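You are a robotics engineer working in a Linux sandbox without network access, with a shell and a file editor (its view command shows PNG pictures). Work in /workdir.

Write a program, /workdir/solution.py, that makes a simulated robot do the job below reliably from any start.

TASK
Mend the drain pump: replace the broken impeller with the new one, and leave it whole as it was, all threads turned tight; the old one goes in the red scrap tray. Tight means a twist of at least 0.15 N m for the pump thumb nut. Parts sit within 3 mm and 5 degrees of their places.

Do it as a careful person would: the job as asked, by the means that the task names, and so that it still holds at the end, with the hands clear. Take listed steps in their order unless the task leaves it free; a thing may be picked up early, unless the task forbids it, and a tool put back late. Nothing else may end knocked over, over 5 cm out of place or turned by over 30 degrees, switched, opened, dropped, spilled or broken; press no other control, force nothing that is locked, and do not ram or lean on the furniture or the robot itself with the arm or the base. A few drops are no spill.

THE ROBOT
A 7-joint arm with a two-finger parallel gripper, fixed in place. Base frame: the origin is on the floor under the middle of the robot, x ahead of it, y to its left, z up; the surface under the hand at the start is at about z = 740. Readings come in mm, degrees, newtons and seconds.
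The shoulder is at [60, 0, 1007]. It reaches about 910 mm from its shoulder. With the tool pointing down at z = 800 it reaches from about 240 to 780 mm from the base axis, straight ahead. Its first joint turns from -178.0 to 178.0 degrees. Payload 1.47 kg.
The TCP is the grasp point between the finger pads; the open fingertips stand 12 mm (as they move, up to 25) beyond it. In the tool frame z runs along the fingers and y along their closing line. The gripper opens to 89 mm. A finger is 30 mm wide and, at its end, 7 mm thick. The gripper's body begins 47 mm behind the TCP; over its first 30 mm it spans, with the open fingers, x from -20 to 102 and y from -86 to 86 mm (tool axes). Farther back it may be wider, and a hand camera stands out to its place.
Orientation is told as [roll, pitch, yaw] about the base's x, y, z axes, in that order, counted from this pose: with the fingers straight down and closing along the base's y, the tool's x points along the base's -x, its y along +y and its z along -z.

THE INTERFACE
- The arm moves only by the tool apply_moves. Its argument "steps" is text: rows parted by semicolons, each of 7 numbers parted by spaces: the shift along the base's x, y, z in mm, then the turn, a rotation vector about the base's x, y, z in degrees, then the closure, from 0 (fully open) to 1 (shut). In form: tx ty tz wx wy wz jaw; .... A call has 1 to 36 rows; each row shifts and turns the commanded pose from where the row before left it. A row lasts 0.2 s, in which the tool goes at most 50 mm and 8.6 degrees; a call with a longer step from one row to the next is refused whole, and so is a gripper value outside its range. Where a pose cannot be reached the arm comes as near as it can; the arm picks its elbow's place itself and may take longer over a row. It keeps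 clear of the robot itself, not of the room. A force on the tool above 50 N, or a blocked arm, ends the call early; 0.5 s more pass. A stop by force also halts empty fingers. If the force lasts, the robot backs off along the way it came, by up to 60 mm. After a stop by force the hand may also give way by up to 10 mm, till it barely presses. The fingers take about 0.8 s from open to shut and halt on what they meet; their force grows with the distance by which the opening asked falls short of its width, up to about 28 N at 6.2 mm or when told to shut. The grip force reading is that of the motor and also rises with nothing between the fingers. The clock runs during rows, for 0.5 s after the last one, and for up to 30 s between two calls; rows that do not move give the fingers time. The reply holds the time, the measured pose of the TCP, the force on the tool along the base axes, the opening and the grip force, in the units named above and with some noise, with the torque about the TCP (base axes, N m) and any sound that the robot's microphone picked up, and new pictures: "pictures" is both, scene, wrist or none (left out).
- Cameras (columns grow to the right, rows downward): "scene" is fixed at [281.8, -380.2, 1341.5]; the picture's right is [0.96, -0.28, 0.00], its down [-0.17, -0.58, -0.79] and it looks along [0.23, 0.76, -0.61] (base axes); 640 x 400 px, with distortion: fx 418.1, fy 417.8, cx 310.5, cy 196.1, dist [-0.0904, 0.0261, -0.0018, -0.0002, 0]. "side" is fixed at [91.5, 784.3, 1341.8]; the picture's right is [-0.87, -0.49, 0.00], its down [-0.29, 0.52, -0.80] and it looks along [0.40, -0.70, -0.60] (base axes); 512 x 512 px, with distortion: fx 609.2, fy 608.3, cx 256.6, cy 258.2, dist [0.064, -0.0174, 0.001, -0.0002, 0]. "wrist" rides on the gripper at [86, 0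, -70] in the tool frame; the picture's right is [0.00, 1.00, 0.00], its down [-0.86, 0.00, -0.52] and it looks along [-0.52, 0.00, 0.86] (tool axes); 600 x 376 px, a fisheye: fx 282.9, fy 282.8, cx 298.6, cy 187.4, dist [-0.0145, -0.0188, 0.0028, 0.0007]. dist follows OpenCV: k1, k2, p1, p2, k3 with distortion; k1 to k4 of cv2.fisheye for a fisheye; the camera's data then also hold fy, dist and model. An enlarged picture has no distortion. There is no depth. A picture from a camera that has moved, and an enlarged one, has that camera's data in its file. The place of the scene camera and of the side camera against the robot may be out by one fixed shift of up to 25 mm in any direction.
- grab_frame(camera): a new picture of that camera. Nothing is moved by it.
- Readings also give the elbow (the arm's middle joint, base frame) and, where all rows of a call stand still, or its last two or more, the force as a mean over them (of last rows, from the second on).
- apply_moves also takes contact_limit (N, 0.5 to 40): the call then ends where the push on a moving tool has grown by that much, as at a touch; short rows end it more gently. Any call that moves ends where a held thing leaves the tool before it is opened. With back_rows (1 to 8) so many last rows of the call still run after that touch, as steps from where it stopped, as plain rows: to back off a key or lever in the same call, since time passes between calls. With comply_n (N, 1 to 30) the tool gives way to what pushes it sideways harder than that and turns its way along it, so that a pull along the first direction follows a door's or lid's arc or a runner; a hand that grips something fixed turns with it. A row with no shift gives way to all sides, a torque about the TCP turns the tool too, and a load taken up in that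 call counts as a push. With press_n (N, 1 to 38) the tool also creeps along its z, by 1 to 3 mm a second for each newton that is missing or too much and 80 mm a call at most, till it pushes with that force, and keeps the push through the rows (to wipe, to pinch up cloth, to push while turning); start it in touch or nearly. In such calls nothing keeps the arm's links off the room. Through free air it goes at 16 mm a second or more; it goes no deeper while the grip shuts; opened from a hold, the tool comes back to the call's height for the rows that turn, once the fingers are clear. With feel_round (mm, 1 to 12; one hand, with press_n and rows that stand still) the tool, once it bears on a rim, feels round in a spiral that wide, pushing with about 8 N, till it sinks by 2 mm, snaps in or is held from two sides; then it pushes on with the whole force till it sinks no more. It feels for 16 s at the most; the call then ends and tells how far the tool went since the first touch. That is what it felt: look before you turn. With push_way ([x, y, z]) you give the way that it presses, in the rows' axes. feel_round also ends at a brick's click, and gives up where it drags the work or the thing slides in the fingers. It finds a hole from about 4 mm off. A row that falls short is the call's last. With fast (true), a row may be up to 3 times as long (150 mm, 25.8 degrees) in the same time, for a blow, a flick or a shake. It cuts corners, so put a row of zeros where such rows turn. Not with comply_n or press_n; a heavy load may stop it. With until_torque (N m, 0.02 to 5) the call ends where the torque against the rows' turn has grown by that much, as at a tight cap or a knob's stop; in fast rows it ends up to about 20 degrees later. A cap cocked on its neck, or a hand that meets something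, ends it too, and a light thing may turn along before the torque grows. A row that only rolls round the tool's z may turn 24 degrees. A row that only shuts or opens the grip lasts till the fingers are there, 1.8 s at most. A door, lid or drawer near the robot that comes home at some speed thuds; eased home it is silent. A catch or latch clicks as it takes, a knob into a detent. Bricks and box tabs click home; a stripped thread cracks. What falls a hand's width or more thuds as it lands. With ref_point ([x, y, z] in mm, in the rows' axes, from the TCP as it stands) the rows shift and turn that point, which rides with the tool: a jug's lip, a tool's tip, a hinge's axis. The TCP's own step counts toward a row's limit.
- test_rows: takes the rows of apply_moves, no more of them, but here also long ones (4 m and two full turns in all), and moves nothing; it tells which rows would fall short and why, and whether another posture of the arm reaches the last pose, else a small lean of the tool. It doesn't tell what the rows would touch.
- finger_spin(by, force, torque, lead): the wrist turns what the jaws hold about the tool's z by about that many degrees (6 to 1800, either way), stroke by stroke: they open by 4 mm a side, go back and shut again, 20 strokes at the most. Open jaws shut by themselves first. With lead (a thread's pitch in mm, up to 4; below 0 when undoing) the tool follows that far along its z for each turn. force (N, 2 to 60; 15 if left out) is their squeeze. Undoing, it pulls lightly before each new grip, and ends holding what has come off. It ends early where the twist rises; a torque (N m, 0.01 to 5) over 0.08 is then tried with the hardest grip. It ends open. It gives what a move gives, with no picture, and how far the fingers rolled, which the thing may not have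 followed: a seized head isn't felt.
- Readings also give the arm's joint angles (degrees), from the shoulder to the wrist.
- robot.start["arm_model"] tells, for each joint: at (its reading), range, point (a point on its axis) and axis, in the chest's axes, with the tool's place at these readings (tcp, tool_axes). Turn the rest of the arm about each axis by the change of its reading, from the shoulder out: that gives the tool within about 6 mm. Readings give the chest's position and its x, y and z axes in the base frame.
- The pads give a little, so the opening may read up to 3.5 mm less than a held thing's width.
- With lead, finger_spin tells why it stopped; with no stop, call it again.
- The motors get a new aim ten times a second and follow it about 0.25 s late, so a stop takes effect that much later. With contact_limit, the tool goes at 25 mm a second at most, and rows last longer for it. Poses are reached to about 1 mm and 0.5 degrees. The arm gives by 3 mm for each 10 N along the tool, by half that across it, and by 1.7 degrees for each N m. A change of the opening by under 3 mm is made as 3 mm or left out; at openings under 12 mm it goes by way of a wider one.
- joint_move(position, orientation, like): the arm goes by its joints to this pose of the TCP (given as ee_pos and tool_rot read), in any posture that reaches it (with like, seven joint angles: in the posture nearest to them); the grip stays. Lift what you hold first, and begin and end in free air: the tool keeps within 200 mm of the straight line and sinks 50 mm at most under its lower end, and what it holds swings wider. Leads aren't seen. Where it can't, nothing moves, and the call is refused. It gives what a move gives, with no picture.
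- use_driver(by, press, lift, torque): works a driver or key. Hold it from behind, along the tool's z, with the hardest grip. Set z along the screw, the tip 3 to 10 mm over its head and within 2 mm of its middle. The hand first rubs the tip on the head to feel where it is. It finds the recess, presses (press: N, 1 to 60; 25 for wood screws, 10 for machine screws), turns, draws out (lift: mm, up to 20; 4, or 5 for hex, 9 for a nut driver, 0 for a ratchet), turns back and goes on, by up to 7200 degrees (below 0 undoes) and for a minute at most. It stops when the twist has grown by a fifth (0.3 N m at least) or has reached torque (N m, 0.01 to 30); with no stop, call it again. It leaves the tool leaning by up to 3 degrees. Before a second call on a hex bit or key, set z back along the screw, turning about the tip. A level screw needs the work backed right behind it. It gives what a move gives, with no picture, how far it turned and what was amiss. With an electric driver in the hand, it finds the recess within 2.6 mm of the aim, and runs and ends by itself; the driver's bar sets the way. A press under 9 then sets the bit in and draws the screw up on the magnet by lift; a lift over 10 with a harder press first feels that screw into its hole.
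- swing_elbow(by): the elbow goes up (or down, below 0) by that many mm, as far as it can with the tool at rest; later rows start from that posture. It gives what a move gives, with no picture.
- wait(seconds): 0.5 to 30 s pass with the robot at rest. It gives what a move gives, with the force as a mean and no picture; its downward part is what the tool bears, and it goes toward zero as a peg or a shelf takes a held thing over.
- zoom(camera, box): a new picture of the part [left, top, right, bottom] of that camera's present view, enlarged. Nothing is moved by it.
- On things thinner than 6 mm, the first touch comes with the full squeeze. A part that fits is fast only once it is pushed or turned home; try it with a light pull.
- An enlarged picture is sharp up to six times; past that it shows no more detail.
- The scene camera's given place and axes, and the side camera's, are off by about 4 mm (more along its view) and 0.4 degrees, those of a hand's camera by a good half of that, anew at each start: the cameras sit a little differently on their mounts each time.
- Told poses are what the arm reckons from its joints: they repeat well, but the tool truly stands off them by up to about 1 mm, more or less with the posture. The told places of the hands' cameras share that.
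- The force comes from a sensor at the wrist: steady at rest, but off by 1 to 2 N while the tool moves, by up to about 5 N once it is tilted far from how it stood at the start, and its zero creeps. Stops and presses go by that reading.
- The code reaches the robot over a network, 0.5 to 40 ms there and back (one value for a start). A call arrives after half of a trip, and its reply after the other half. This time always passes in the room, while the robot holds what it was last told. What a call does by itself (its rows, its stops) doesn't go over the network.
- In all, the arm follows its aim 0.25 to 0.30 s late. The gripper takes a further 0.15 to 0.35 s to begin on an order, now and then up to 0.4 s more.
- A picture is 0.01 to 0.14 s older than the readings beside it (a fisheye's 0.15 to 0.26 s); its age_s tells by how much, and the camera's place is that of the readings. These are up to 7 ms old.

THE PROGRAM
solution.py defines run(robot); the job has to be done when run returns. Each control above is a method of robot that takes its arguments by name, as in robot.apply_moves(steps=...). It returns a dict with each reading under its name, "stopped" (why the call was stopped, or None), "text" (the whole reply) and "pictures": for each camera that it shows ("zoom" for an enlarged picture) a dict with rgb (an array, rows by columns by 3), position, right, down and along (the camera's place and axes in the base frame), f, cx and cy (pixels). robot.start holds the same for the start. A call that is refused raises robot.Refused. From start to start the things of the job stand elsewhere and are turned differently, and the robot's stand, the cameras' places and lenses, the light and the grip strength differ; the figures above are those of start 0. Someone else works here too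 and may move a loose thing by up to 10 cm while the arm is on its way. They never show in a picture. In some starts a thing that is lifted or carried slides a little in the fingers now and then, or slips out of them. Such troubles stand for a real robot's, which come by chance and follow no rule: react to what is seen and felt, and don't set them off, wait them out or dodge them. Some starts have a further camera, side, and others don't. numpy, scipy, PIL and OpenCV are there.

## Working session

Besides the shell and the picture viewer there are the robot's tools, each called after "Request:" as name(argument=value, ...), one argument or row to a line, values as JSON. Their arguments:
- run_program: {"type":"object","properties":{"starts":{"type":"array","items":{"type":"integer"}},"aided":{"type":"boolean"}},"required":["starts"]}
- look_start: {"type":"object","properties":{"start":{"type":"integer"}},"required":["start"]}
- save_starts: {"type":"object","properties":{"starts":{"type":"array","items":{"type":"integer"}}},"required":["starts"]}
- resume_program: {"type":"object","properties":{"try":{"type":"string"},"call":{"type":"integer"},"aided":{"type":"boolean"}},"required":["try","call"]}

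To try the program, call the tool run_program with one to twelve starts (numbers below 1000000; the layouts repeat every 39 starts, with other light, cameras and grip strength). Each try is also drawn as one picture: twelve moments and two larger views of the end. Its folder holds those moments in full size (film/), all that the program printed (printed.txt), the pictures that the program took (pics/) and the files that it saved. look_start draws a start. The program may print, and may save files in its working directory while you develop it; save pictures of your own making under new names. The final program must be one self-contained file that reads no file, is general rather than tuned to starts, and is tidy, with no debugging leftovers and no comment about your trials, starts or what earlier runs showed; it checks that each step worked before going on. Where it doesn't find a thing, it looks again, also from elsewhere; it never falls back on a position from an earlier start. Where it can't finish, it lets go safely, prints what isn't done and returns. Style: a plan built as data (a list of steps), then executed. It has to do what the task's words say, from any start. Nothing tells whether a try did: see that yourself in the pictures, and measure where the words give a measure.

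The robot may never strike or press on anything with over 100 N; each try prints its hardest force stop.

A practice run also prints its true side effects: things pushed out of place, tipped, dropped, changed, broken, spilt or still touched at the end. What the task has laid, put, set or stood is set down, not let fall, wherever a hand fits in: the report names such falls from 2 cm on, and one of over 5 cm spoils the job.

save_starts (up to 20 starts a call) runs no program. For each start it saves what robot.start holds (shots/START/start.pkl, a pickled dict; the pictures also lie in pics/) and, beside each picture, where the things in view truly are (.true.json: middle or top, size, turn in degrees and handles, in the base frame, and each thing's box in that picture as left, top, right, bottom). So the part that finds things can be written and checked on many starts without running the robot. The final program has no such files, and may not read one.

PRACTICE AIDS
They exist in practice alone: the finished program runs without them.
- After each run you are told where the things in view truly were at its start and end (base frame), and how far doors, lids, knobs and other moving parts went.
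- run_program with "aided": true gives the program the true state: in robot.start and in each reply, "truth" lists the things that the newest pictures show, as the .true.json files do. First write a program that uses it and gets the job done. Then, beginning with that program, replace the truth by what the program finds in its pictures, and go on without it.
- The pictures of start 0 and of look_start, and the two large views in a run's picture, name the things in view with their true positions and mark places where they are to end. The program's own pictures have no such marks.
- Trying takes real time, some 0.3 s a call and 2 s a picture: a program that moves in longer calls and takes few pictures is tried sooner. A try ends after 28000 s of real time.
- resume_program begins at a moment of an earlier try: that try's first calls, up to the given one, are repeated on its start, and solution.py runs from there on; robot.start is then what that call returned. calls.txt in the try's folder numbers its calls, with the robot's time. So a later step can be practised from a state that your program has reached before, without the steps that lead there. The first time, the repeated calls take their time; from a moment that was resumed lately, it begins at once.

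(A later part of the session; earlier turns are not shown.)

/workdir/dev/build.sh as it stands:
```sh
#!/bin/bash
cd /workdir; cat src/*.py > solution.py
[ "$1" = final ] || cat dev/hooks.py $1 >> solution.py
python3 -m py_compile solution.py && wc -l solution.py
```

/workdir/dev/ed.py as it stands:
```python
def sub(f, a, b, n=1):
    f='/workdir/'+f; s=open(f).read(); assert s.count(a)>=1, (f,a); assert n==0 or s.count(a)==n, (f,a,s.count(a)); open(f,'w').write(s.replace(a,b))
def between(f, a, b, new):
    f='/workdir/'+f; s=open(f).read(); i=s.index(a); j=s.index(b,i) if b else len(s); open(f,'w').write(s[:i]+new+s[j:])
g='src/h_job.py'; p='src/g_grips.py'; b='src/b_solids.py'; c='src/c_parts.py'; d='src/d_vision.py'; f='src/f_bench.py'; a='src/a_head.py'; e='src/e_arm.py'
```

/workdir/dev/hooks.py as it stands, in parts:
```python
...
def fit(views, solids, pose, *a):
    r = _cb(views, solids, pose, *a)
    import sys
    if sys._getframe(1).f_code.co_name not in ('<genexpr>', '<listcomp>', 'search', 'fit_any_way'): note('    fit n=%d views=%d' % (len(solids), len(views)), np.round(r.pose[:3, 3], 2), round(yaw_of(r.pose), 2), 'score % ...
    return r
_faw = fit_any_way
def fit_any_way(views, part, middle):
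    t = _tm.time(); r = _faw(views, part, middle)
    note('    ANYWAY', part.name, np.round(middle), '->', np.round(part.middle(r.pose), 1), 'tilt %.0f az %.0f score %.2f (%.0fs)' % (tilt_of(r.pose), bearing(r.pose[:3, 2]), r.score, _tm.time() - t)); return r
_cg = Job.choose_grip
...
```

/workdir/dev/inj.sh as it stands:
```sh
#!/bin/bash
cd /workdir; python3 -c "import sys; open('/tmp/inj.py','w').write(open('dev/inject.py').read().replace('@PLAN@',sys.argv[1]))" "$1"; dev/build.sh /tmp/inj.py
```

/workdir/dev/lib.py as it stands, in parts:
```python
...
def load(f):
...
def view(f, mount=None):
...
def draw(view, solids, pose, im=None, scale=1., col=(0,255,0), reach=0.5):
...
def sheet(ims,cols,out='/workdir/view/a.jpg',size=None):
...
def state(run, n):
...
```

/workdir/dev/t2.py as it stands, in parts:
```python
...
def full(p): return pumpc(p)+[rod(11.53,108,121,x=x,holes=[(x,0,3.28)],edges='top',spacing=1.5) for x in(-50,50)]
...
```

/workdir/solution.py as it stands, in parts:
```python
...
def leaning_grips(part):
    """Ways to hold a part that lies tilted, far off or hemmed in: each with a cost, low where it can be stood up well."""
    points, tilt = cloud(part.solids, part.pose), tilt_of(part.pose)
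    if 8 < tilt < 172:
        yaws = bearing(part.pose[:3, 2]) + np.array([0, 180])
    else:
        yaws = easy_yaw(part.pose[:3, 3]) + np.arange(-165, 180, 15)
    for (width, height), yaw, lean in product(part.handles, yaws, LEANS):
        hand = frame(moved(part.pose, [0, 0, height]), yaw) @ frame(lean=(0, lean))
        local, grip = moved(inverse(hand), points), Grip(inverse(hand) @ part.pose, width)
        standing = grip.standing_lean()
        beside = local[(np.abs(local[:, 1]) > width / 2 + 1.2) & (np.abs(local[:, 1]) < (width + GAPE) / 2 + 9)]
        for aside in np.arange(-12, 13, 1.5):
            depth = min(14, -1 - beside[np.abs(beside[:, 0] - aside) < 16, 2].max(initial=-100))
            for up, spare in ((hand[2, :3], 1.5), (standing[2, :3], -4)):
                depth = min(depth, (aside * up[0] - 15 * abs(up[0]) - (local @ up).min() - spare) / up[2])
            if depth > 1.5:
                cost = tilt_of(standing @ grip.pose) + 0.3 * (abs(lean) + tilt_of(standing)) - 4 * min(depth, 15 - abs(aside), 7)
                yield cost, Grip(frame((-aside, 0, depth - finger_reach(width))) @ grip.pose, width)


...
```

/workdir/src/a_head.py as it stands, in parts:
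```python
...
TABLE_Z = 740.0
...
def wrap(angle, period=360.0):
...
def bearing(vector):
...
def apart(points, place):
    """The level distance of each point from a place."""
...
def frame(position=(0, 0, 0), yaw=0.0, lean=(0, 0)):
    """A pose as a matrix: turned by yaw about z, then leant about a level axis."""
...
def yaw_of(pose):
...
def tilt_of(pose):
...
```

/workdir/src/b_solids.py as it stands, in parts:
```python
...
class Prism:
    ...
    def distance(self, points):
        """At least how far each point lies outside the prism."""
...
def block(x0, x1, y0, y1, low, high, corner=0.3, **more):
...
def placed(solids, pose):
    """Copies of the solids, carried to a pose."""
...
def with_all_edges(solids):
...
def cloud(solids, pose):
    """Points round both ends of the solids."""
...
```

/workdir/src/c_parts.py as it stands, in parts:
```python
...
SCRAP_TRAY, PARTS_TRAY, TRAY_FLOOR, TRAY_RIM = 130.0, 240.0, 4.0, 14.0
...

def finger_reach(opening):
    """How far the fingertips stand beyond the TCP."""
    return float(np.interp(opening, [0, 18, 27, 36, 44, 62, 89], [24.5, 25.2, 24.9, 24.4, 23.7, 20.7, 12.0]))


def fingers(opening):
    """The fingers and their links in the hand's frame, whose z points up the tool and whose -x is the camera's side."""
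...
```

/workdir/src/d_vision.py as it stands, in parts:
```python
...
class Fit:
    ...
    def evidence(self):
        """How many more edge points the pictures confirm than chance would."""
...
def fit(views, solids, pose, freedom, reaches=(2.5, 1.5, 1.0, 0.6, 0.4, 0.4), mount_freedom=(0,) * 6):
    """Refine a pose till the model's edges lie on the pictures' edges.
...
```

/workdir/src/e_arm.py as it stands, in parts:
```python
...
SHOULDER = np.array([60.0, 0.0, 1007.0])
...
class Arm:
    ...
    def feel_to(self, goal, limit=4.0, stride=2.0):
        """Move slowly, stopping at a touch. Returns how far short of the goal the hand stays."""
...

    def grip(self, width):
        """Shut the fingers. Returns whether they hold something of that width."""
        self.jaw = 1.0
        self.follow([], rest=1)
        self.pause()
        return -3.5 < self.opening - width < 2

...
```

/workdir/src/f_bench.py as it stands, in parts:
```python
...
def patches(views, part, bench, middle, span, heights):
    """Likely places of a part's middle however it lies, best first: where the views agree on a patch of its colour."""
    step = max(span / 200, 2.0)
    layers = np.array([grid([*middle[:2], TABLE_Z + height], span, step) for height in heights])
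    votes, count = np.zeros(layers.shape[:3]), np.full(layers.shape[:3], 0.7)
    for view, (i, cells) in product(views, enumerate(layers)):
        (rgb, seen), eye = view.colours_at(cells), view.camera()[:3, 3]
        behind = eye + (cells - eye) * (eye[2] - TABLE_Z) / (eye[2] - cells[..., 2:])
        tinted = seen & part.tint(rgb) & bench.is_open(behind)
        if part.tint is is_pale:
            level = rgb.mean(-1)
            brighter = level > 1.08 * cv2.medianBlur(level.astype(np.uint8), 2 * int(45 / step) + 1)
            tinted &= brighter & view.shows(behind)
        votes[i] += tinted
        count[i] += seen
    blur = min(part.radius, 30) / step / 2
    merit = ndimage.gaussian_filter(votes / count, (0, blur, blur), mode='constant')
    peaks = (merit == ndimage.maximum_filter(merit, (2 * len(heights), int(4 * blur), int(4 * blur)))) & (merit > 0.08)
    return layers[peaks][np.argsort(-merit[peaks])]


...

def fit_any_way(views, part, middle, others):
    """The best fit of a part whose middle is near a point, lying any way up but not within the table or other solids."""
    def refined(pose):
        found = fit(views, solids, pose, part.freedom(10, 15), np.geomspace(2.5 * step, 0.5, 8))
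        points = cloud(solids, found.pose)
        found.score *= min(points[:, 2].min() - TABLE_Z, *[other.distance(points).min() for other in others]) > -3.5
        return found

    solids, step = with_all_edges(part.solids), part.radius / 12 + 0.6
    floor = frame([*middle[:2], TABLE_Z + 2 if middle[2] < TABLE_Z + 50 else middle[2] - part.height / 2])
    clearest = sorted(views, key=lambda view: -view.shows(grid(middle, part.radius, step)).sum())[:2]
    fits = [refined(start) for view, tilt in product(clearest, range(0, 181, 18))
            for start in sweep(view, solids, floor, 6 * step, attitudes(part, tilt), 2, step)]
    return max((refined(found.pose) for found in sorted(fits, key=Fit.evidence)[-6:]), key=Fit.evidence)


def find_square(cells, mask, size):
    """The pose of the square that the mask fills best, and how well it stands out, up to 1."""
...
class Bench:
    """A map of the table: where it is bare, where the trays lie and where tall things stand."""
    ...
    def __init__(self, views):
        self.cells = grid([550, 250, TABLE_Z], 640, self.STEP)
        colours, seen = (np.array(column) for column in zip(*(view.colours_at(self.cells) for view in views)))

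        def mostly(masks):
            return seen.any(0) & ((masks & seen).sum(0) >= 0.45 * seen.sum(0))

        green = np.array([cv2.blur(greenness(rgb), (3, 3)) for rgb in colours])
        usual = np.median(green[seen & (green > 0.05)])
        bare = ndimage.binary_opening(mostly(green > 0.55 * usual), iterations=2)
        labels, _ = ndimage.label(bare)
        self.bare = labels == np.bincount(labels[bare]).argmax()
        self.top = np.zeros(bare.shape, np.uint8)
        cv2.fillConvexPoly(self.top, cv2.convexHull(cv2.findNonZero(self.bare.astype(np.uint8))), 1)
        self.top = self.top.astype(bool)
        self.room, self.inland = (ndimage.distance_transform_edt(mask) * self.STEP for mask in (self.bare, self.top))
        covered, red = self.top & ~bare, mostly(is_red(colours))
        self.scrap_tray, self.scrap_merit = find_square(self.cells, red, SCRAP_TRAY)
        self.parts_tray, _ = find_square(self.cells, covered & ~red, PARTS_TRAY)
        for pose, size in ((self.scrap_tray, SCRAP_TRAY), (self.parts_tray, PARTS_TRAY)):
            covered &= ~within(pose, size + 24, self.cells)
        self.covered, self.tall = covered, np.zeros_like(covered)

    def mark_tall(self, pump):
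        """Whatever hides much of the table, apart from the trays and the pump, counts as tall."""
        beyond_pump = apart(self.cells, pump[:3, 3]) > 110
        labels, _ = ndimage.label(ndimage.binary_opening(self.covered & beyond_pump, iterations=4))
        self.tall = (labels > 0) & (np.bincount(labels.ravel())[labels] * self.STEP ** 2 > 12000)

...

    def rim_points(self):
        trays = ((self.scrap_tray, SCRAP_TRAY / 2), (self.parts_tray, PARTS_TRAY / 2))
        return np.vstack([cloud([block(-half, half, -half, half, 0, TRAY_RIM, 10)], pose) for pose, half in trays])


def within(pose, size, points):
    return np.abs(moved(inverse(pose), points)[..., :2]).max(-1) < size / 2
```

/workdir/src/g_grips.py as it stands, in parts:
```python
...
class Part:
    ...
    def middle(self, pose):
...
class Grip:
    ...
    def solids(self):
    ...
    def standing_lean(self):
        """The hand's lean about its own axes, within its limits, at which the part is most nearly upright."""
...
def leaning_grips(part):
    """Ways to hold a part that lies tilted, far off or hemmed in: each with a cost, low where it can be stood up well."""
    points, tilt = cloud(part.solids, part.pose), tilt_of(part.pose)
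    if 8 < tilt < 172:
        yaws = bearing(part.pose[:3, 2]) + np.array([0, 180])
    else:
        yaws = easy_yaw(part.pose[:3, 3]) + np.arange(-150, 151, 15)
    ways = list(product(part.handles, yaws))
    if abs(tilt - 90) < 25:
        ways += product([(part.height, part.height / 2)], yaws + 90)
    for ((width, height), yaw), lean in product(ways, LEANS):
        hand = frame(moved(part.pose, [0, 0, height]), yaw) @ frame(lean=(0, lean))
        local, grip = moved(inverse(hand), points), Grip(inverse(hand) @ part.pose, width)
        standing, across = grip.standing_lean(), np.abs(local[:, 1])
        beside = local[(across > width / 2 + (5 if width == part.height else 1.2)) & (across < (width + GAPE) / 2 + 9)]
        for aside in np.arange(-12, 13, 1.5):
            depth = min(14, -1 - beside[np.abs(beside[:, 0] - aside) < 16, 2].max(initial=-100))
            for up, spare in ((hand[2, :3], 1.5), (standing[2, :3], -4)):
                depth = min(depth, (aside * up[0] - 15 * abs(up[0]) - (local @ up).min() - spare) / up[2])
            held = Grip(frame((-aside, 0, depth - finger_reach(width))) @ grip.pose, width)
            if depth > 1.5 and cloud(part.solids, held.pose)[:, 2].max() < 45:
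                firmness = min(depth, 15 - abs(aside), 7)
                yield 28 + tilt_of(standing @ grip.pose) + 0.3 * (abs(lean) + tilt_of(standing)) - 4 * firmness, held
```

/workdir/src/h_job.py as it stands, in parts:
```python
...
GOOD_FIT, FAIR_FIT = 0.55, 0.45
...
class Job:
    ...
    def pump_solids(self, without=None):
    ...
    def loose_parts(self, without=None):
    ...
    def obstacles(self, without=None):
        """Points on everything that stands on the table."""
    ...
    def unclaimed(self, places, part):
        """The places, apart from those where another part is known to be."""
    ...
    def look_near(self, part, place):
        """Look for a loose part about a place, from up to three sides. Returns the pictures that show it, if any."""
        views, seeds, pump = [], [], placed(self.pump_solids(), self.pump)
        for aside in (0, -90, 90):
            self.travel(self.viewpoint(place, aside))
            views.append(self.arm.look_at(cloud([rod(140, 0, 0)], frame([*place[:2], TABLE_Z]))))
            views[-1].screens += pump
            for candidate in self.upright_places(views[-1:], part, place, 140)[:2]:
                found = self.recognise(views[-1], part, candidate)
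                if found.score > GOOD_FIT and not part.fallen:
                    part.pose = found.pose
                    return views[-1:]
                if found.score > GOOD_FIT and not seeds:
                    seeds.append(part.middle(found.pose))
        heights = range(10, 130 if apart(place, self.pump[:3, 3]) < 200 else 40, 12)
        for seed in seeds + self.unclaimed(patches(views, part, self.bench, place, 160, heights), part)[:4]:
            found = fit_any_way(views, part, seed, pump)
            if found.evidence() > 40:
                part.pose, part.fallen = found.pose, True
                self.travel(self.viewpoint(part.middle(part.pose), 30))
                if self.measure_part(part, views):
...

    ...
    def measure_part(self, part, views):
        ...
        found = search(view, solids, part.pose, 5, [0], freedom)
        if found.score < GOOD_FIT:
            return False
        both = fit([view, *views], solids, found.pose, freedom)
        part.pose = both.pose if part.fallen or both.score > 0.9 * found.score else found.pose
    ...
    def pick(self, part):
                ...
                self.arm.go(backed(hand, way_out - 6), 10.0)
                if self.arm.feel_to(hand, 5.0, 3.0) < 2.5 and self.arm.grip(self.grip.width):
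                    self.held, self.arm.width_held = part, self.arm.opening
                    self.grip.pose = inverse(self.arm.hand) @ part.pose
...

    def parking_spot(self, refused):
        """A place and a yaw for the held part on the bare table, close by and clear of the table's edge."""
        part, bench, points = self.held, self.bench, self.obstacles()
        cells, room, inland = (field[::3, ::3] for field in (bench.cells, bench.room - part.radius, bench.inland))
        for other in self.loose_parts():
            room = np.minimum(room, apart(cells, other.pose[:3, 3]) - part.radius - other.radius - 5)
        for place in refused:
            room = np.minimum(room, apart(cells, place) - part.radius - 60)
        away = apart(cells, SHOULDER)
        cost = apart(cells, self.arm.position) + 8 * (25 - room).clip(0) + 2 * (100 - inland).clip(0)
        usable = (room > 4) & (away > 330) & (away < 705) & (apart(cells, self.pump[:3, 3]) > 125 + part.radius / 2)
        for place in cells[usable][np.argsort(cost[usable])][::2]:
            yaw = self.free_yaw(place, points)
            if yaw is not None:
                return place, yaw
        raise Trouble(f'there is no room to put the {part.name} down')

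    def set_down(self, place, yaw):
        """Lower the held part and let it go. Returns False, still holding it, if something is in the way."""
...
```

```bash
cd /workdir; python3 - <<'E'
exec(open('dev/ed.py').read())
sub(p,"""            held = Grip(frame((-aside, 0, depth - finger_reach(width))) @ grip.pose, width)
            if depth > 1.5 and cloud(part.solids, held.pose)[:, 2].max() < 45:
                firmness = min(depth, 15 - abs(aside), 7)
                yield 28 + tilt_of(standing @ grip.pose) + 0.3 * (abs(lean) + tilt_of(standing)) - 4 * firmness, held
""","""            rise, firmness = depth - finger_reach(width), min(depth, 15 - abs(aside), 7)
            if depth > 1.5 and local[:, 2].max() + rise < 45:
                yield cost + 4 * (7 - firmness), Grip(frame((-aside, 0, rise)) @ grip.pose, width)
""")
sub(p,"""        for aside in np.arange(-12, 13, 1.5):
""","""        cost = tilt_of(standing @ grip.pose) + 0.3 * (abs(lean) + tilt_of(standing))
        for aside in np.arange(-12, 13, 1.5):
""")
sub(f,"""        self.parts_tray, _ = find_square(self.cells, covered & ~red, PARTS_TRAY)
""","""        self.parts_tray, _ = find_square(self.cells, covered & ~red, PARTS_TRAY)
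        self.parts_tray = fit(views, tray(PARTS_TRAY), self.parts_tray, (20, 20, 0, 0, 0, 5), (14, 10, 6, 4, 2, 2)).pose
""")
between(f,"    def rim_points(","def within(",'''    def rim_points(self):
        return np.vstack([cloud(tray(SCRAP_TRAY), self.scrap_tray), cloud(tray(PARTS_TRAY), self.parts_tray)])


''')
sub(c,"def finger_reach(","""def tray(size):
    return [block(-size / 2, size / 2, -size / 2, size / 2, 0, TRAY_RIM, corner=8, edges='top', spacing=5)]


def finger_reach(""")
E
cat > /tmp/t7.py <<'E'
exec(open('/workdir/dev/lib.py').read())
for d in sorted(glob.glob('/workdir/runs/02[567]_*'))[::2]:
    vs=[view(d+'/v%03d.pkl'%i) for i in range(6)]; T={}
    for i in range(6):
        for t in load(d+'/v%03d.pkl'%i)['truth']:
            if 'centre' in t: T[t['name']]=t
    b=Bench(vs); s=fit(vs,tray(SCRAP_TRAY),b.scrap_tray,(20,20,0,0,0,5),(14,10,6,4,2,2)).pose
    print(d[-11:],*['%s %.1f'%(np.round(P[:2,3]-T[k]['centre'][:2]),wrap(yaw_of(P)-T[k]['yaw'],90)) for k,P in (('parts tray',b.parts_tray),('red scrap tray',b.scrap_tray),('red scrap tray',s)) if k in T], T.get('parts tray',{}).get('size'))
E
python3 /tmp/t7.py
```

```text
025_start39 [-1.  6.] 0.0 [ 0. -3.] 0.0 [0. 3.] -0.2 [240.0, 240.0, 14.0]
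025_start47 [ 4. -0.] 0.4 [ 8. -2.] 2.0 [3. 1.] 0.2 [240.0, 240.0, 14.0]
025_start52 [-1. -1.] -0.0 [ 4. -1.] 1.0 [-0.  2.] 0.0 [240.0, 240.0, 14.0]
025_start54 [ 1. -2.] -0.4 [ 5. -3.] -2.0 [-1.  4.] -0.3 [240.0, 240.0, 14.0]
025_start56 [ 0. -4.] -0.6 [ 1. -2.] -2.0 [1. 1.] -0.6 [240.0, 240.0, 14.0]
025_start58 [0. 0.] 0.7 [-2.  0.] 0.0 [0. 1.] -0.4 [240.0, 240.0, 14.0]
26_start101 [-4. -6.] 0.3 [ 4. -3.] 1.0 [-1.  0.] -1.3 [240.0, 240.0, 14.0]
026_start48 [-1. -5.] -0.6 [-1. -5.] 0.0 [-2. -3.] -0.2 [240.0, 240.0, 14.0]
026_start80 [-2. -1.] 0.1 [-1.  1.] 1.0 [-0.  1.] -0.1 [240.0, 240.0, 14.0]
27_start109 [-5.  2.] -0.4 [0. 2.] 1.0 [-3.  2.] 0.1 [240.0, 240.0, 14.0]
027_start83 [1. 4.] -0.1 [-1.  0.] 1.0 [0. 3.] 0.3 [240.0, 240.0, 14.0]
027_start85 [-5.  4.] 0.2 [-2. -1.] 0.0 [-2.  2.] -0.6 [240.0, 240.0, 14.0]
```

```bash
cd /workdir; python3 - <<'E'
exec(open('dev/ed.py').read())
between(f,"        self.scrap_tray, self.scrap_merit = find_square","        for pose, size in ((self.scrap_tray",'''        scrap, self.scrap_merit = find_square(self.cells, red, SCRAP_TRAY)
        parts, _ = find_square(self.cells, covered & ~red, PARTS_TRAY)
        self.scrap_tray, self.parts_tray = (fit(views, tray(size), pose, (20, 20, 0, 0, 0, 5), (14, 10, 6, 4, 2, 2)).pose
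                                            for pose, size in ((scrap, SCRAP_TRAY), (parts, PARTS_TRAY)))
''')
sub('dev/hooks.py',"def fit_any_way(views, part, middle):\n    t = _tm.time(); r = _faw(views, part, middle)","def fit_any_way(views, part, middle, others):\n    t = _tm.time(); r = _faw(views, part, middle, others)")
sub('dev/hooks.py',"'tilt %.0f az %.0f score %.2f (%.0fs)' % (tilt_of(r.pose), bearing(r.pose[:3, 2]), r.score, _tm.time() - t)","'tilt %.0f az %.0f score %.2f ev %.0f' % (tilt_of(r.pose), bearing(r.pose[:3, 2]), r.score, r.evidence())")
sub('dev/hooks.py',"not in ('<genexpr>', '<listcomp>', 'search', 'fit_any_way')","not in ('<genexpr>', '<listcomp>', 'search', 'refined')")
E
dev/inj.sh '[["second nut",1],["cover",2],["housing",1],["housing",3],["old impeller",1],["new impeller",1]]'
```

```text
1777 solution.py
```

Request:
run_program(
  starts=[88,89,90,91,92,93],
  aided=true,
)

```text
start 88: the program ran to its end; ended at 1175 s after 518 calls; force stops 0; side effects: none; picture: runs/028_start88/film.png
truly, at the start (base frame, mm): pump motor middle [635.0, 304.0, 797.0], turned -93.0 degrees; pump housing middle [622.0, 304.0, 818.0], turned -93.0 degrees; pump cover middle [634.0, 304.0, 851.0], turned -93.0 degrees; new impeller middle [607.0, 519.0, 755.0], turned -135.0 degrees; pump thumb nut middle [637.0, 353.0, 850.0], turned -93.0 degrees; pump thumb nut middle [632.0, 254.0, 850.0], turned -93.0 degrees; red scrap tray top [635.0, 78.0, 744.0], turned -111.0 degrees; red scrap tray middle [635.0, 78.0, 747.0], turned -111.0 degrees
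truly, at the end (base frame, mm): pump motor middle [635.0, 304.0, 797.0], turned -93.0 degrees; pump housing middle [561.0, 239.0, 762.0], turned -52.0 degrees; pump cover middle [486.0, 234.0, 757.0], turned -63.0 degrees; new impeller middle [635.0, 304.0, 819.0], turned 176.0 degrees; pump thumb nut middle [498.0, 341.0, 750.0], turned 136.0 degrees; pump thumb nut middle [568.0, 178.0, 750.0], turned -151.0 degrees; broken impeller middle [630.0, 82.0, 755.0], turned 87.0 degrees; red scrap tray top [635.0, 78.0, 744.0], turned -111.0 degrees; red scrap tray middle [635.0, 78.0, 747.0], turned -111.0 degrees; leaflet middle [882.0, 291.0, 873.0], turned -91.0 degrees; parts tray middle [643.0, 563.0, 747.0], turned -89.0 degrees
The new impeller slipped out of the fingers.
The second nut slipped out of the fingers.
The housing slipped out of the fingers.
The old impeller slipped out of the fingers.
The housing slipped out of the fingers.
Stopped: the hand cannot get at the housing. Not done: put the housing on; put the cover on; put the first nut on; screw the first nut down; put the second nut on; screw the second nut down; tighten the first nut; tighten the second nut.

start 89: the program ran to its end; ended at 2310 s after 743 calls; force stops 0; side effects: pump nut1 on the floor; picture: runs/028_start89/film.png
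truly, at the start (base frame, mm): pump motor middle [577.0, 273.0, 797.0], turned -78.0 degrees; pump housing middle [565.0, 270.0, 818.0], turned -78.0 degrees; pump cover middle [577.0, 273.0, 851.0], turned -78.0 degrees; new impeller middle [586.0, 570.0, 755.0], turned 31.0 degrees; pump thumb nut middle [566.0, 321.0, 850.0], turned -78.0 degrees; pump thumb nut middle [588.0, 224.0, 850.0], turned -78.0 degrees; red scrap tray top [545.0, 74.0, 744.0], turned -85.0 degrees; red scrap tray middle [545.0, 74.0, 747.0], turned -85.0 degrees
truly, at the end (base frame, mm): pump motor middle [577.0, 272.0, 797.0], turned -77.0 degrees; pump housing middle [564.0, 269.0, 818.0], turned -77.0 degrees; pump cover middle [577.0, 271.0, 851.0], turned -77.0 degrees; new impeller middle [607.0, 426.0, 751.0], turned -32.0 degrees; pump thumb nut middle [546.0, 402.0, 750.0], turned -44.0 degrees; pump thumb nut middle [126.0, -47.0, 12.0], turned 140.0 degrees; red scrap tray top [545.0, 74.0, 744.0], turned -85.0 degrees; leaflet middle [826.0, 366.0, 873.0], turned -96.0 degrees; red scrap tray middle [545.0, 74.0, 747.0], turned -85.0 degrees; parts tray middle [513.0, 562.0, 747.0], turned -82.0 degrees
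The new impeller slipped out of the fingers.
The second nut slipped out of the fingers.
Stopped: the second nut could not be gripped. Not done: take the second nut off; take the cover off; take the housing off; put the old impeller in the scrap tray; press the new impeller on; put the housing on; put the cover on; put the first nut on; screw the first nut down; put the second nut on; screw the second nut down; tighten the first nut; tighten the second nut.

start 90: the program ran to its end; ended at 1975 s after 595 calls; force stops 0; side effects: none; picture: runs/028_start90/film.png
truly, at the start (base frame, mm): pump motor middle [584.0, 290.0, 797.0], turned -90.0 degrees; pump housing middle [572.0, 290.0, 818.0], turned -90.0 degrees; pump cover middle [584.0, 290.0, 851.0], turned -90.0 degrees; new impeller middle [557.0, 569.0, 755.0], turned 135.0 degrees; pump thumb nut middle [585.0, 340.0, 850.0], turned -90.0 degrees; pump thumb nut middle [584.0, 240.0, 850.0], turned -90.0 degrees; red scrap tray top [530.0, 89.0, 744.0], turned -91.0 degrees; red scrap tray middle [530.0, 89.0, 747.0], turned -91.0 degrees
truly, at the end (base frame, mm): pump motor middle [583.0, 290.0, 797.0], turned -91.0 degrees; pump housing middle [589.0, 232.0, 796.0], turned 17.0 degrees; pump cover middle [438.0, 222.0, 757.0], turned -60.0 degrees; new impeller middle [499.0, 414.0, 751.0], turned 92.0 degrees; pump thumb nut middle [463.0, 342.0, 750.0], turned 147.0 degrees; pump thumb nut middle [676.0, 158.0, 750.0], turned 120.0 degrees; broken impeller middle [583.0, 290.0, 819.0], turned -91.0 degrees; red scrap tray top [530.0, 89.0, 744.0], turned -91.0 degrees; red scrap tray middle [530.0, 89.0, 747.0], turned -91.0 degrees; leaflet middle [859.0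, 251.0, 873.0], turned -84.0 degrees; parts tray middle [565.0, 570.0, 747.0], turned -93.0 degrees
The new impeller slipped out of the fingers.
The second nut slipped out of the fingers.
The housing slipped out of the fingers.
Stopped: the housing could not be gripped. Not done: take the housing off; put the old impeller in the scrap tray; press the new impeller on; put the housing on; put the cover on; put the first nut on; screw the first nut down; put the second nut on; screw the second nut down; tighten the first nut; tighten the second nut.

start 91: the program ran to its end; ended at 1742 s after 631 calls; force stops 0; side effects: none; picture: runs/028_start91/film.png
truly, at the start (base frame, mm): pump motor middle [618.0, 232.0, 797.0], turned -92.0 degrees; pump housing middle [605.0, 232.0, 818.0], turned -92.0 degrees; pump cover middle [618.0, 232.0, 851.0], turned -92.0 degrees; new impeller middle [631.0, 479.0, 755.0], turned -172.0 degrees; pump thumb nut middle [619.0, 282.0, 850.0], turned -92.0 degrees; pump thumb nut middle [616.0, 182.0, 850.0], turned -92.0 degrees; red scrap tray top [570.0, 19.0, 744.0], turned -58.0 degrees; red scrap tray middle [570.0, 19.0, 747.0], turned -58.0 degrees
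truly, at the end (base frame, mm): pump motor middle [618.0, 232.0, 797.0], turned -92.0 degrees; pump housing middle [606.0, 232.0, 818.0], turned -92.0 degrees; pump cover middle [619.0, 232.0, 851.0], turned -92.0 degrees; new impeller middle [521.0, 341.0, 751.0], turned -122.0 degrees; pump thumb nut middle [510.0, 151.0, 750.0], turned -64.0 degrees; pump thumb nut middle [654.0, 107.0, 752.0], turned -169.0 degrees; red scrap tray top [570.0, 19.0, 744.0], turned -58.0 degrees; red scrap tray middle [570.0, 19.0, 747.0], turned -58.0 degrees; leaflet middle [892.0, 250.0, 873.0], turned -102.0 degrees
The new impeller slipped out of the fingers.
The second nut slipped out of the fingers.
Stopped: the second nut could not be brought to its place. Not done: take the second nut off; take the cover off; take the housing off; put the old impeller in the scrap tray; press the new impeller on; put the housing on; put the cover on; put the first nut on; screw the first nut down; put the second nut on; screw the second nut down; tighten the first nut; tighten the second nut.

start 92: the program ran to its end; ended at 1652 s after 820 calls; force stops 0; side effects: none; picture: runs/028_start92/film.png
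truly, at the start (base frame, mm): pump motor middle [579.0, 272.0, 797.0], turned -91.0 degrees; pump housing middle [567.0, 273.0, 818.0], turned -91.0 degrees; pump cover middle [579.0, 272.0, 851.0], turned -91.0 degrees; new impeller middle [670.0, 564.0, 755.0], turned -106.0 degrees; pump thumb nut middle [580.0, 322.0, 850.0], turned -91.0 degrees; pump thumb nut middle [578.0, 222.0, 850.0], turned -91.0 degrees; red scrap tray top [623.0, 87.0, 744.0], turned -79.0 degrees
truly, at the end (base frame, mm): pump motor middle [578.0, 282.0, 797.0], turned -93.0 degrees; pump housing middle [566.0, 284.0, 818.0], turned -93.0 degrees; pump cover middle [579.0, 283.0, 851.0], turned -93.0 degrees; new impeller middle [578.0, 282.0, 819.0], turned -93.0 degrees; pump thumb nut middle [581.0, 332.0, 850.0], turned -111.0 degrees; pump thumb nut middle [575.0, 232.0, 850.0], turned 20.0 degrees; broken impeller middle [637.0, 102.0, 755.0], turned -128.0 degrees; red scrap tray top [623.0, 87.0, 744.0], turned -79.0 degrees; red scrap tray middle [623.0, 87.0, 747.0], turned -79.0 degrees; leaflet middle [886.0, 271.0, 873.0], turned -89.0 degrees; parts tray middle [593.0, 580.0, 747.0], turned -115.0 degrees
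The new impeller slipped out of the fingers.
The second nut slipped out of the fingers.
The housing slipped out of the fingers.
The old impeller slipped out of the fingers.
The housing slipped out of the fingers.
The cover slipped out of the fingers.
The pump is mended.

start 93: the program ran to its end; ended at 2123 s after 997 calls; force stops 0; side effects: none; picture: runs/028_start93/film.png
truly, at the start (base frame, mm): pump motor middle [599.0, 228.0, 797.0], turned -92.0 degrees; pump housing middle [586.0, 228.0, 818.0], turned -92.0 degrees; pump cover middle [599.0, 228.0, 851.0], turned -92.0 degrees; new impeller middle [610.0, 481.0, 755.0], turned 26.0 degrees; pump thumb nut middle [601.0, 278.0, 850.0], turned -92.0 degrees; pump thumb nut middle [597.0, 178.0, 850.0], turned -92.0 degrees; red scrap tray top [621.0, 25.0, 744.0], turned -67.0 degrees; red scrap tray middle [621.0, 25.0, 747.0], turned -67.0 degrees
truly, at the end (base frame, mm): pump motor middle [599.0, 240.0, 797.0], turned -93.0 degrees; pump housing middle [586.0, 241.0, 818.0], turned -92.0 degrees; pump cover middle [599.0, 241.0, 851.0], turned 87.0 degrees; new impeller middle [599.0, 240.0, 819.0], turned -93.0 degrees; pump thumb nut middle [601.0, 290.0, 850.0], turned 5.0 degrees; pump thumb nut middle [596.0, 190.0, 850.0], turned 157.0 degrees; broken impeller middle [625.0, 26.0, 755.0], turned -91.0 degrees; red scrap tray top [623.0, 22.0, 744.0], turned -65.0 degrees; leaflet middle [844.0, 211.0, 873.0], turned -88.0 degrees; red scrap tray middle [623.0, 22.0, 747.0], turned -65.0 degrees; parts tray middle [602.0, 467.0, 747.0], turned -91.0 degrees
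The new impeller slipped out of the fingers.
The second nut slipped out of the fingers.
The housing slipped out of the fingers.
The old impeller slipped out of the fingers.
The housing slipped out of the fingers.
The cover slipped out of the fingers.
The pump is mended.
```

```bash
cd /workdir; F='GRIP|set_down True'; python3 dev/ev.py 028_start88 housing 1 12 | grep -Ev "$F"| cut -c1-170; python3 dev/ev.py 028_start90 housing 0 24 | grep -Ev "$F"| cut -c1-170;  python3 dev/ev.py 028_start91 "second nut" 0 50 | grep -Ev "$F|ANYWAY"| cut -c1-170; python3 dev/ev.py 028_start89 "second nut" 0 20 | grep -Ev "$F"| cut -c1-170
```

```text
    INJECT drop housing row 18 of 23
758 #release #sits_on_pump v074 | TRUE hou(560,243,763 y-29 t179)
772 v075 v076 |  -> sits_on_pump False
790 #pick #look_near v077 v078 v079 |  ANYWAY housing [554. 233. 762.] -> [554.1 233. 763.2] tilt 179 az -3 score 0.75 ev 572
795 v080 |  CHOSEN w 58 tilt0 179 hand tilt 50 wrist -45 after 106 [-1.6 0.1 -5.4] (14s)
812 v081 #release #look_near v082 | TRUE hou(561,239,762 y-52 t172)
823 v083 v084 |  ANYWAY housing [572. 205. 762.] -> [551.1 231.4 759.6] tilt 172 az 13 score 0.77 ev 676
    INJECT drop housing row 3 of 18
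489 #release #pick #look_near v041 | TRUE hou(586,232,797 y16 t50)
500 v042 v043 |  ANYWAY housing [597. 40. 834.] -> [584.4 27.9 845.7] tilt 78 az -91 score 0.50 ev 52
504 v044 |  ANYWAY housing [537. 216. 798.] -> [574.5 213. 830.3] tilt 96 az -92 score 0.27 ev -69
     ANYWAY housing [531. 324. 810.] -> [570.2 308.4 864.9] tilt 117 az -146 score 0.32 ev -2
539 #survey v045 v046 v047 v048 v049 v050 #look_near v051 v052 v053 |  ANYWAY housing [562. 81. 822.] -> [512.1 101.6 860.9] tilt 122 az -1 score 0.55 ev 84
543 v054 |  ANYWAY housing [596. 167. 846.] -> [601.9 175.4 881.5] tilt 88 az 0 score 0.34 ev 5
     ANYWAY housing [518. 369. 786.] -> [502.3 336.5 800.8] tilt 76 az 151 score 0.24 ev -68
     ANYWAY housing [536. 217. 786.] -> [579.8 241.3 801.1] tilt 120 az 85 score 0.28 ev -58
559 #look_near v055 v056 v057 |  ANYWAY housing [493. 483. 786.] -> [518.5 449.8 780.6] tilt 123 az -93 score 0.30 ev -31
     ANYWAY housing [581. 467. 858.] -> [534. 432.7 868.2] tilt 89 az 87 score 0.51 ev 146
565 v058 |  CHOSEN w 58 tilt0 89 hand tilt 20 wrist 45 after 54 [ 3.9 0. -3.5] (0s)
591 v059 #release #look_near v060 v061 v062 |  ANYWAY housing [462. 510. 858.] -> [458.2 493.2 902.7] tilt 89 az 177 score 0.56 ev 61
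595 v063 |  ANYWAY housing [600. 510. 858.] -> [662.5 476. 881.1] tilt 101 az 179 score 0.63 ev 48
600 v064 |  CHOSEN w 58 tilt0 101 hand tilt 55 wrist -39 after 21 [ -9.9 0. -23.9] (1s)
618 v065 #look_near v066 v067 v068 |  ANYWAY housing [544. 561. 774.] -> [516.9 554.5 791.2] tilt 38 az 177 score 0.51 ev 64
622 v069 |  ANYWAY housing [700. 489. 750.] -> [710.2 521.9 796.8] tilt 72 az 177 score 0.36 ev 34
     ANYWAY housing [524. 429. 774.] -> [515.1 444.4 779.4] tilt 104 az 87 score 0.50 ev 85
628 v070 |  CHOSEN w 58 tilt0 104 hand tilt 25 wrist 43 after 24 [ 1.3 0. -13.6] (0s)
648 v071 #look_near v072 v073 v074 |  ANYWAY housing [461. 498. 750.] -> [422.9 483.1 783.7] tilt 47 az -180 score 0.37 ev 46
652 v075 |  ANYWAY housing [663. 520. 750.] -> [700.8 486.3 769.8] tilt 44 az -151 score 0.29 ev -26
     ANYWAY housing [583. 528. 858.] -> [529.9 470.2 883.2] tilt 103 az 87 score 0.39 ev 60
657 v076 |  ANYWAY housing [505. 294. 786.] -> [532.5 255.6 798.5] tilt 102 az 180 score 0.37 ev 14
691 #survey v077 v078 v079 v080 v081 v082 #look_near v083 v084 v085 |  ANYWAY housing [602. 120. 798.] -> [590.1 129.8 822.2] tilt 105 az 179 score 0.44 ev 67
    INJECT drop second nut row 19 of 20
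353 #release #pick #look_near v025 | TRUE nut(510,151,750 y-64 t0) nut(616,134,751 y-65 t68)
367 v028 |  CHOSEN w 21 tilt0 69 hand tilt 35 wrist 80 after 60 [ 9.7 9.8 -21.6] (11s)
384 #carry #set_down #measure_grip v030 | TRUE nut(510,151,750 y-64 t0) nut(650,93,775 y178 t81)
       !['stopped in row 15: the force on the tool changed by as much ']
397 #look_near v031 | TRUE nut(510,151,750 y-64 t0) nut(653,95,752 y160 t90)
436 v038 |  CHOSEN w 23.7 tilt0 91 hand tilt 15 wrist -120 after 51 [ -7. 0. -20.2] (2s)
454 #carry #set_down #measure_grip v040 | TRUE nut(510,151,750 y-64 t0) nut(654,101,778 y-102 t49)
       !['stopped in row 15: the force on the tool changed by as much ']
467 #look_near v041 | TRUE nut(510,151,750 y-64 t0) nut(653,108,752 y-166 t90)
499 v048 |  CHOSEN w 23.7 tilt0 94 hand tilt 5 wrist -85 after 64 [ -7.5 0. -17.1] (5s)
516 #carry #set_down #measure_grip v050 | TRUE nut(510,151,750 y-64 t0) nut(654,102,778 y-106 t60)
       !['stopped in row 14: the force on the tool changed by as much ']
528 #look_near v051 | TRUE nut(510,151,750 y-64 t0) nut(659,108,752 y10 t90)
560 v058 |  CHOSEN w 23.7 tilt0 93 hand tilt 5 wrist -90 after 63 [ -7.5 -0. -17.3] (6s)
577 #carry #set_down #measure_grip v060 | TRUE nut(510,151,750 y-64 t0) nut(665,102,779 y-80 t61)
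       !['stopped in row 15: the force on the tool changed by as much ']
589 #look_near v061 | TRUE nut(510,151,750 y-64 t0) nut(667,107,752 y-23 t90)
620 v068 |  CHOSEN w 23.7 tilt0 91 hand tilt 5 wrist -124 after 61 [ -7.5 0. -17.4] (9s)
637 #carry #set_down #measure_grip v070 | TRUE nut(510,151,750 y-64 t0) nut(666,100,778 y-82 t59)
       !['stopped in row 15: the force on the tool changed by as much ']
649 #look_near v071 | TRUE nut(510,151,750 y-64 t0) nut(667,107,752 y-21 t90)
681 v078 |  CHOSEN w 23.7 tilt0 92 hand tilt 5 wrist -121 after 62 [ -7.5 0. -17.3] (11s)
    INJECT drop second nut row 18 of 22
       !['heard: thud, thud']
368 #release #pick #look_near v029 | TRUE nut(546,402,750 y-44 t0) nut(126,-47,12 y140 t90)
378 v030 v031 |  ANYWAY second nut [549. 193. 762.] -> [549.1 189.3 751.4] tilt 102 az -168 score 0.29 ev -14
     ANYWAY second nut [521. 311. 750.] -> [521.3 310.6 754. ] tilt 102 az -167 score 0.37 ev 11
     ANYWAY second nut [525. 271. 750.] -> [532.1 276.8 748.8] tilt 81 az 13 score 0.44 ev 25
     ANYWAY second nut [513. 259. 858.] -> [517.8 259.6 865.4] tilt 59 az 103 score 0.58 ev 60
417 v032 #survey v033 v034 v035 v036 v037 v038 #look_near v039 v040 v041 |  ANYWAY second nut [524. 326. 762.] -> [519. 335. 751.5] tilt 95 az 102 score 0.36 ev 8
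     ANYWAY second nut [536. 250. 750.] -> [535.5 254.2 751.1] tilt 93 az 13 score 0.36 ev 5
     ANYWAY second nut [534. 264. 786.] -> [535.6 259. 754.5] tilt 12 az -75 score 0.37 ev 6
     ANYWAY second nut [604. 418. 774.] -> [609.5 426.9 750. ] tilt 85 az 178 score 0.37 ev 14
434 #look_near v042 v043 v044 |  ANYWAY second nut [628. 226. 762.] -> [628.8 236.3 750.1] tilt 93 az 103 score 0.28 ev -10
     ANYWAY second nut [610. 338. 762.] -> [602.7 350.8 749.9] tilt 76 az 103 score 0.26 ev -21
     ANYWAY second nut [608. 424. 762.] -> [608.8 429.8 758.8] tilt 20 az -57 score 0.38 ev 17
448 #look_near v045 v046 v047 |  ANYWAY second nut [548. 233. 798.] -> [542.2 243.5 773.7] tilt 81 az -167 score 0.47 ev 25
     ANYWAY second nut [552. 207. 762.] -> [550.6 193.6 749.2] tilt 56 az -77 score 0.35 ev 7
     ANYWAY second nut [552. 359. 834.] -> [545.7 363.8 840. ] tilt 89 az -77 score 0.54 ev 47
455 v048 |  CHOSEN w 23.7 tilt0 89 hand tilt 50 wrist 67 after 14 [ -0.4 0. -28.1] (2s)
477 v049 #look_near v050 v051 v052 |  ANYWAY second nut [628. 239. 762.] -> [623.2 243.1 757.2] tilt 90 az 170 score 0.52 ev 13
     ANYWAY second nut [598. 347. 774.] -> [603.9 350.6 735.7] tilt 87 az 14 score 0.00 ev -8
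```

```bash
cd /workdir; sed -n 800,816p runs/028_start88/log.txt | cut -c1-260; for s in 92 93; do for k in "second nut:0" housing:0 housing:1 cover:0 old:0; do python3 dev/ev.py 028_start$s "${k%:*}" ${k#*:} 40 | grep -E "INJECT|TRUE|CHOSEN" | sed -E 's/^.*\| +//; s/nut\([0-9]+,[0-9]+,750 y-?[0-9]+ t0\) //; s/CHOSEN//; s/\[.*//' | tr '\n' ';' | tr -s ' ' | cut -c1-520; echo; done; done
```

```text
    search n=5 [553.65 233.1  778.33] -130.61 [-31.32 176.34] score 0.94
    fit n=5 views=4 [553.78 232.98 779.01] -150.08 score 0.76
  t1108.9 2x [4.0, -1.4, -4.1, -0.0, -0.2, 0.0] j0.17  -> [513.0, 248.0, 813.2] [-0.1, 50.4, 160.3] F [0.2, 0.7, 0.7] T [0.05, 0.13, -0.12] op 74.0 j [32, 19, 10, 131, -91, 45, 138] 
  t1112.9 17x [35.7, -12.9, -31.7, 0.0, 0.1, -0.0] j0.17 {'contact_limit': 5.0} -> [548.8, 234.1, 780.8] [-0.2, 50.4, 160.2] F [0.1, 1.1, 1.3] T [0.08, 0.09, -0.1] op 74.0 j [30, 26, 7, 125, -98, 42, 142] 
  t1114.6 1x [0.0, 0.0, 0.0, 0.0, 0.0, 0.0] j1.00  -> [548.1, 235.3, 783.3] [-0.4, 50.3, 160.0] F [-1.35, 1.09, 3.9] T [0.12, 0.08, -0.08] op 60.4 j [30, 26, 7, 125, -98, 42, 141] 
  t1115.8 3x [0.0, 0.0, 0.0, 0.0, 0.0, 0.0] j1.00  -> [548.1, 235.3, 783.3] [-0.4, 50.3, 160.0] F [-2.22, 0.65, 5.35] T [0.12, 0.07, -0.08] op 60.4 j [30, 26, 7, 125, -98, 42, 141] 
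# release ['housing']
  t1117.8 1x [0.0, 0.0, 0.0, 0.0, 0.0, 0.0] j0.17  -> [548.0, 235.2, 783.4] [-0.4, 50.4, 159.9] F [0.27, 0.69, 1.03] T [0.07, 0.16, -0.12] op 74.0 j [30, 26, 7, 126, -98, 42, 141] 
  t1120.7 12x [-39.9, 14.3, 35.4, 0.0, 0.0, 0.0] j0.17 {'contact_limit': 8.0} -> [509.2, 249.2, 817.2] [0.2, 50.1, 160.4] F [0.4, 0.7, 0.8] T [0.06, 0.15, -0.12] op 74.0 j [32, 18, 10, 131, -90, 45, 137] 
# look_near ['housing']
  t1121.9 3x [0.0, 0.0, 91.2, 0.0, 0.0, 0.0] j0.17  -> [508.9, 248.0, 907.7] [0.3, 50.0, 160.4] F [0.2, 0.9, 0.6] T [0.03, 0.12, -0.14] op 74.0 j [30, 5, 11, 133, -76, 45, 121] 
  t1124.4 10x [17.6, -28.9, 12.0, 0.2, 36.6, 42.4] j0.17  -> [527.6, 219.5, 920.1] [0.0, 15.6, -155.0] F [-0.19, 0.79, 0.84] T [-0.12, 0.0, -0.03] op 74.0 j [19, 2, 6, 128, 0, 34, 1] 
  PIC v082 zoom mot(635,304,797 y-93 t0) hou(561,239,762 y-52 t172) cov(486,234,757 y-63 t0) new(635,304,819 y176 t0) nut(498,341,750 y136 t0) nut(568,178,750 y-151 t0) bro(630,82,755 y87 t0)
    search n=5 [549.81 230.78 741.72] 133.6 [0. 0.] score 0.37
    search n=5 [647.38 246.54 742.27] 137.85 [0. 0.] score 0.23
  t1130.5 5x [38.2, -81.2, -0.0, 0.0, -0.0, -9.8] j0.17  -> [565.3, 138.2, 920.2] [-0.1, 15.8, -164.4] F [0.11, 0.64, 0.86] T [-0.13, 0.04, -0.04] op 74.0 j [14, 4, 1, 126, 0, 34, 0] 
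  PIC v083 zoom mot(635,304,797 y-93 t0) hou(561,239,762 y-52 t172) cov(486,234,757 y-63 t0) new(635,304,819 y176 t0) nut(498,341,750 y136 t0) nut(568,178,750 y-151 t0) bro(630,82,755 y87 t0)
 INJECT drop second nut row 13 of 22;TRUE nut(496,-19,751 y-39 t67); w 23.7 tilt0 68 hand tilt 15 wrist -70 after 0 ;TRUE nut(511,-30,774 y12 t1);TRUE nut(511,-30,750 y12 t0);

 INJECT drop housing row 11 of 23;TRUE hou(652,132,768 y-142 t17);TRUE hou(749,-31,778 y-91 t1);TRUE hou(748,-29,756 y-91 t0);

 INJECT drop housing row 3 of 23;TRUE hou(751,16,756 y-88 t0);TRUE hou(750,-35,780 y-63 t0);TRUE hou(751,-35,756 y-63 t0);TRUE hou(565,284,854 y-93 t0);TRUE hou(566,284,818 y-94 t0);

 INJECT drop cover row 21 of 23;TRUE cov(578,271,872 y-93 t0);TRUE cov(578,272,872 y-93 t0);TRUE cov(578,283,882 y-93 t2);TRUE cov(579,283,851 y-93 t0);

 INJECT drop old impeller row 7 of 15;TRUE bro(605,216,760 y85 t147); w 40 tilt0 147 hand tilt 55 wrist 75 after 67 ;TRUE bro(619,87,790 y-114 t67);TRUE bro(620,87,790 y-114 t67);TRUE bro(637,102,755 y-128 t0);

 INJECT drop second nut row 4 of 22;TRUE nut(529,72,752 y38 t90); w 23.7 tilt0 92 hand tilt 35 wrist 119 after 32 ;TRUE nut(507,89,781 y178 t30);TRUE nut(501,92,751 y-171 t67); w 23.7 tilt0 68 hand tilt 45 wrist -37 after 0 ;TRUE nut(486,102,777 y148 t3);TRUE nut(485,102,750 y148 t0);TRUE nut(487,101,775 y146 t0);

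 INJECT drop housing row 10 of 19;TRUE hou(523,126,759 y-85 t8);TRUE hou(451,-12,781 y-66 t1);TRUE hou(451,-13,756 y-66 t0);

 INJECT drop housing row 11 of 19;TRUE hou(572,159,763 y-135 t0);TRUE hou(591,227,852 y-94 t21);TRUE hou(452,-10,778 y-93 t21);TRUE hou(512,-142,778 y-93 t19);TRUE hou(516,-150,756 y-77 t0);TRUE hou(589,243,855 y-93 t0);TRUE hou(589,242,855 y-93 t0);TRUE hou(588,242,818 y-93 t0);

 INJECT drop cover row 12 of 13;TRUE cov(586,242,863 y-93 t49); w 26.5 tilt0 50 hand tilt 25 wrist -28 after 0 ;TRUE cov(451,197,781 y27 t1);TRUE cov(452,197,757 y26 t0); w 26.5 tilt0 0 hand tilt 10 wrist 0 after 0 ;TRUE cov(451,197,781 y26 t0);TRUE cov(451,197,757 y26 t0); w 26.5 tilt0 0 hand tilt 10 wrist 0 after 0 ;TRUE cov(450,197,781 y27 t0);TRUE cov(450,197,757 y26 t0); w 26.5 tilt0 0 hand tilt 10 wrist 0 after 0 ;TRUE cov(451,197,781 y116 t0);TRUE cov(451,197,757 y116 t0);TRUE cov(600,242,883 y83 t1);TRUE co

 INJECT drop old impeller row 15 of 16;TRUE bro(624,26,755 y-100 t0);TRUE bro(624,28,780 y-92 t0);TRUE bro(624,28,755 y-92 t0);
```

```bash
cd /workdir; python3 - <<'E'
exec(open('dev/ed.py').read())
sub(f,'''    """The best fit of a part whose middle is near a point, lying any way up but not within the table or other solids."""''',
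'''    """The best fit of a part whose middle is near a point, lying any way up on the table or on other solids."""''')
sub(f,"""        found.score *= min(points[:, 2].min() - TABLE_Z, *[other.distance(points).min() for other in others]) > -3.5
""","""        found.score *= -3.5 < min(points[:, 2].min() - TABLE_Z, *[other.distance(points).min() for other in others]) < 10
""")
sub(f,"""    votes, count = np.zeros(layers.shape[:3]), np.full(layers.shape[:3], 0.7)
""","""    votes, count = np.zeros(layers.shape[:3]), np.full(layers.shape[:3], 0.7)
    possible = (layers[..., 2] < TABLE_Z + 40) | (apart(layers, bench.pump_place) < 70 + part.radius / 2)
""")
sub(f,"merit = ndimage.gaussian_filter(votes / count, (0, blur, blur), mode='constant')","merit = ndimage.gaussian_filter(votes * possible / count, (0, blur, blur), mode='constant')")
sub(f,"""        beyond_pump = apart(self.cells, pump[:3, 3]) > 110
""","""        self.pump_place = pump[:3, 3]
        beyond_pump = apart(self.cells, self.pump_place) > 110
""")
sub(f,"        self.covered, self.tall = covered, np.zeros_like(covered)\n","        self.covered, self.tall, self.pump_place = covered, np.zeros_like(covered), None\n")
sub(g,"""        heights = range(10, 130 if apart(place, self.pump[:3, 3]) < 200 else 40, 12)
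        for seed in seeds + self.unclaimed(patches(views, part, self.bench, place, 160, heights), part)[:4]:
""","""        seeds += self.unclaimed(patches(views, part, self.bench, place, 160, range(10, 130, 12)), part)[:4]
        for seed in seeds:
""")
sub(g,"if found.evidence() > 40:","if found.evidence() > 25 + 2.3 * part.radius:")
sub(g,"""        if found.score < GOOD_FIT:
            return False
        both""","""        if found.score < GOOD_FIT + 0.07 * part.fallen:
            return False
        both""")
sub(p,"    if 8 < tilt < 172:\n","    if 13 < tilt < 167:\n")
sub(p,"(across > width / 2 + (5 if width == part.height else 1.2))","(across > width / 2 + 3.5)")
sub(e,'''    def grip(self, width):
        """Shut the fingers. Returns whether they hold something of that width."""''','''    def grip(self, width, slack=2.0):
        """Shut the fingers. Returns whether they hold something of that width."""''')
sub(e,"return -3.5 < self.opening - width < 2","return -3.5 < self.opening - width < slack")
sub(g,"""if self.arm.feel_to(hand, 5.0, 3.0) < 2.5 and self.arm.grip(self.grip.width):
                    self.held""","""if self.arm.feel_to(hand, 5.0, 3.0) < 2.5 and self.arm.grip(self.grip.width, 6 if part.fallen else 2):
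                    self.held""")
between(g,"    def parking_spot(","        for place in cells[usable]",'''    def parking_spot(self, refused):
        """A place and a yaw for the held part on the bare table, close by and clear of the table's edge.

        A part held askew will be taken anew with the hand turned another way, so it gets more room."""
        part, bench, points = self.held, self.bench, self.obstacles()
        cells, room, inland = (field[::3, ::3] for field in (bench.cells, bench.room - part.radius, bench.inland))
        for other in self.loose_parts():
            room = np.minimum(room, apart(cells, other.pose[:3, 3]) - part.radius - other.radius - 5)
        for place in refused:
            room = np.minimum(room, apart(cells, place) - part.radius - 60)
        away, from_pump = apart(cells, SHOULDER), apart(cells, self.pump[:3, 3])
        cost = apart(cells, self.arm.position) + 8 * (25 - room).clip(0) + 2 * (100 - inland).clip(0)
        if tilt_of(self.grip.pose) > 4:
            cost += 4 * (190 - from_pump).clip(0)
        if tilt_of(self.grip.standing_lean() @ self.grip.pose) > 20:
            cost += 6 * ((260 - from_pump).clip(0) + (70 - room).clip(0) + (120 - inland).clip(0) + (away - 640).clip(0))
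        usable = (room > 4) & (away > 330) & (away < 705) & (from_pump > 125 + part.radius / 2)
''')
E
cat > /tmp/t8.py <<'E'
exec(open('/workdir/dev/lib.py').read())
j,p,place,vs=state('028_start90',41); print(place); pump=placed(j.pump_solids(),j.pump)
P=patches(vs,p,j.bench,place,160,range(10,130,12)); print(P[:5])
for x in ([586,232,797],):
    r=fit_any_way(vs,p,np.array(x,float),pump); print(p.middle(r.pose),tilt_of(r.pose),r.score,r.evidence())
sheet([draw(v,with_all_edges(p.solids),r.pose) for v in vs],3,size=500)
E
python3 /tmp/t8.py
```

```text
[629.13558972 188.49240027 864.28085544]
[[537.13558972 216.49240027 798.        ]
 [531.13558972 324.49240027 810.        ]]
[579.54199004 238.90728052 805.94308803] 49.95268609745595 0.8732939958572388 785.0598240137099
```

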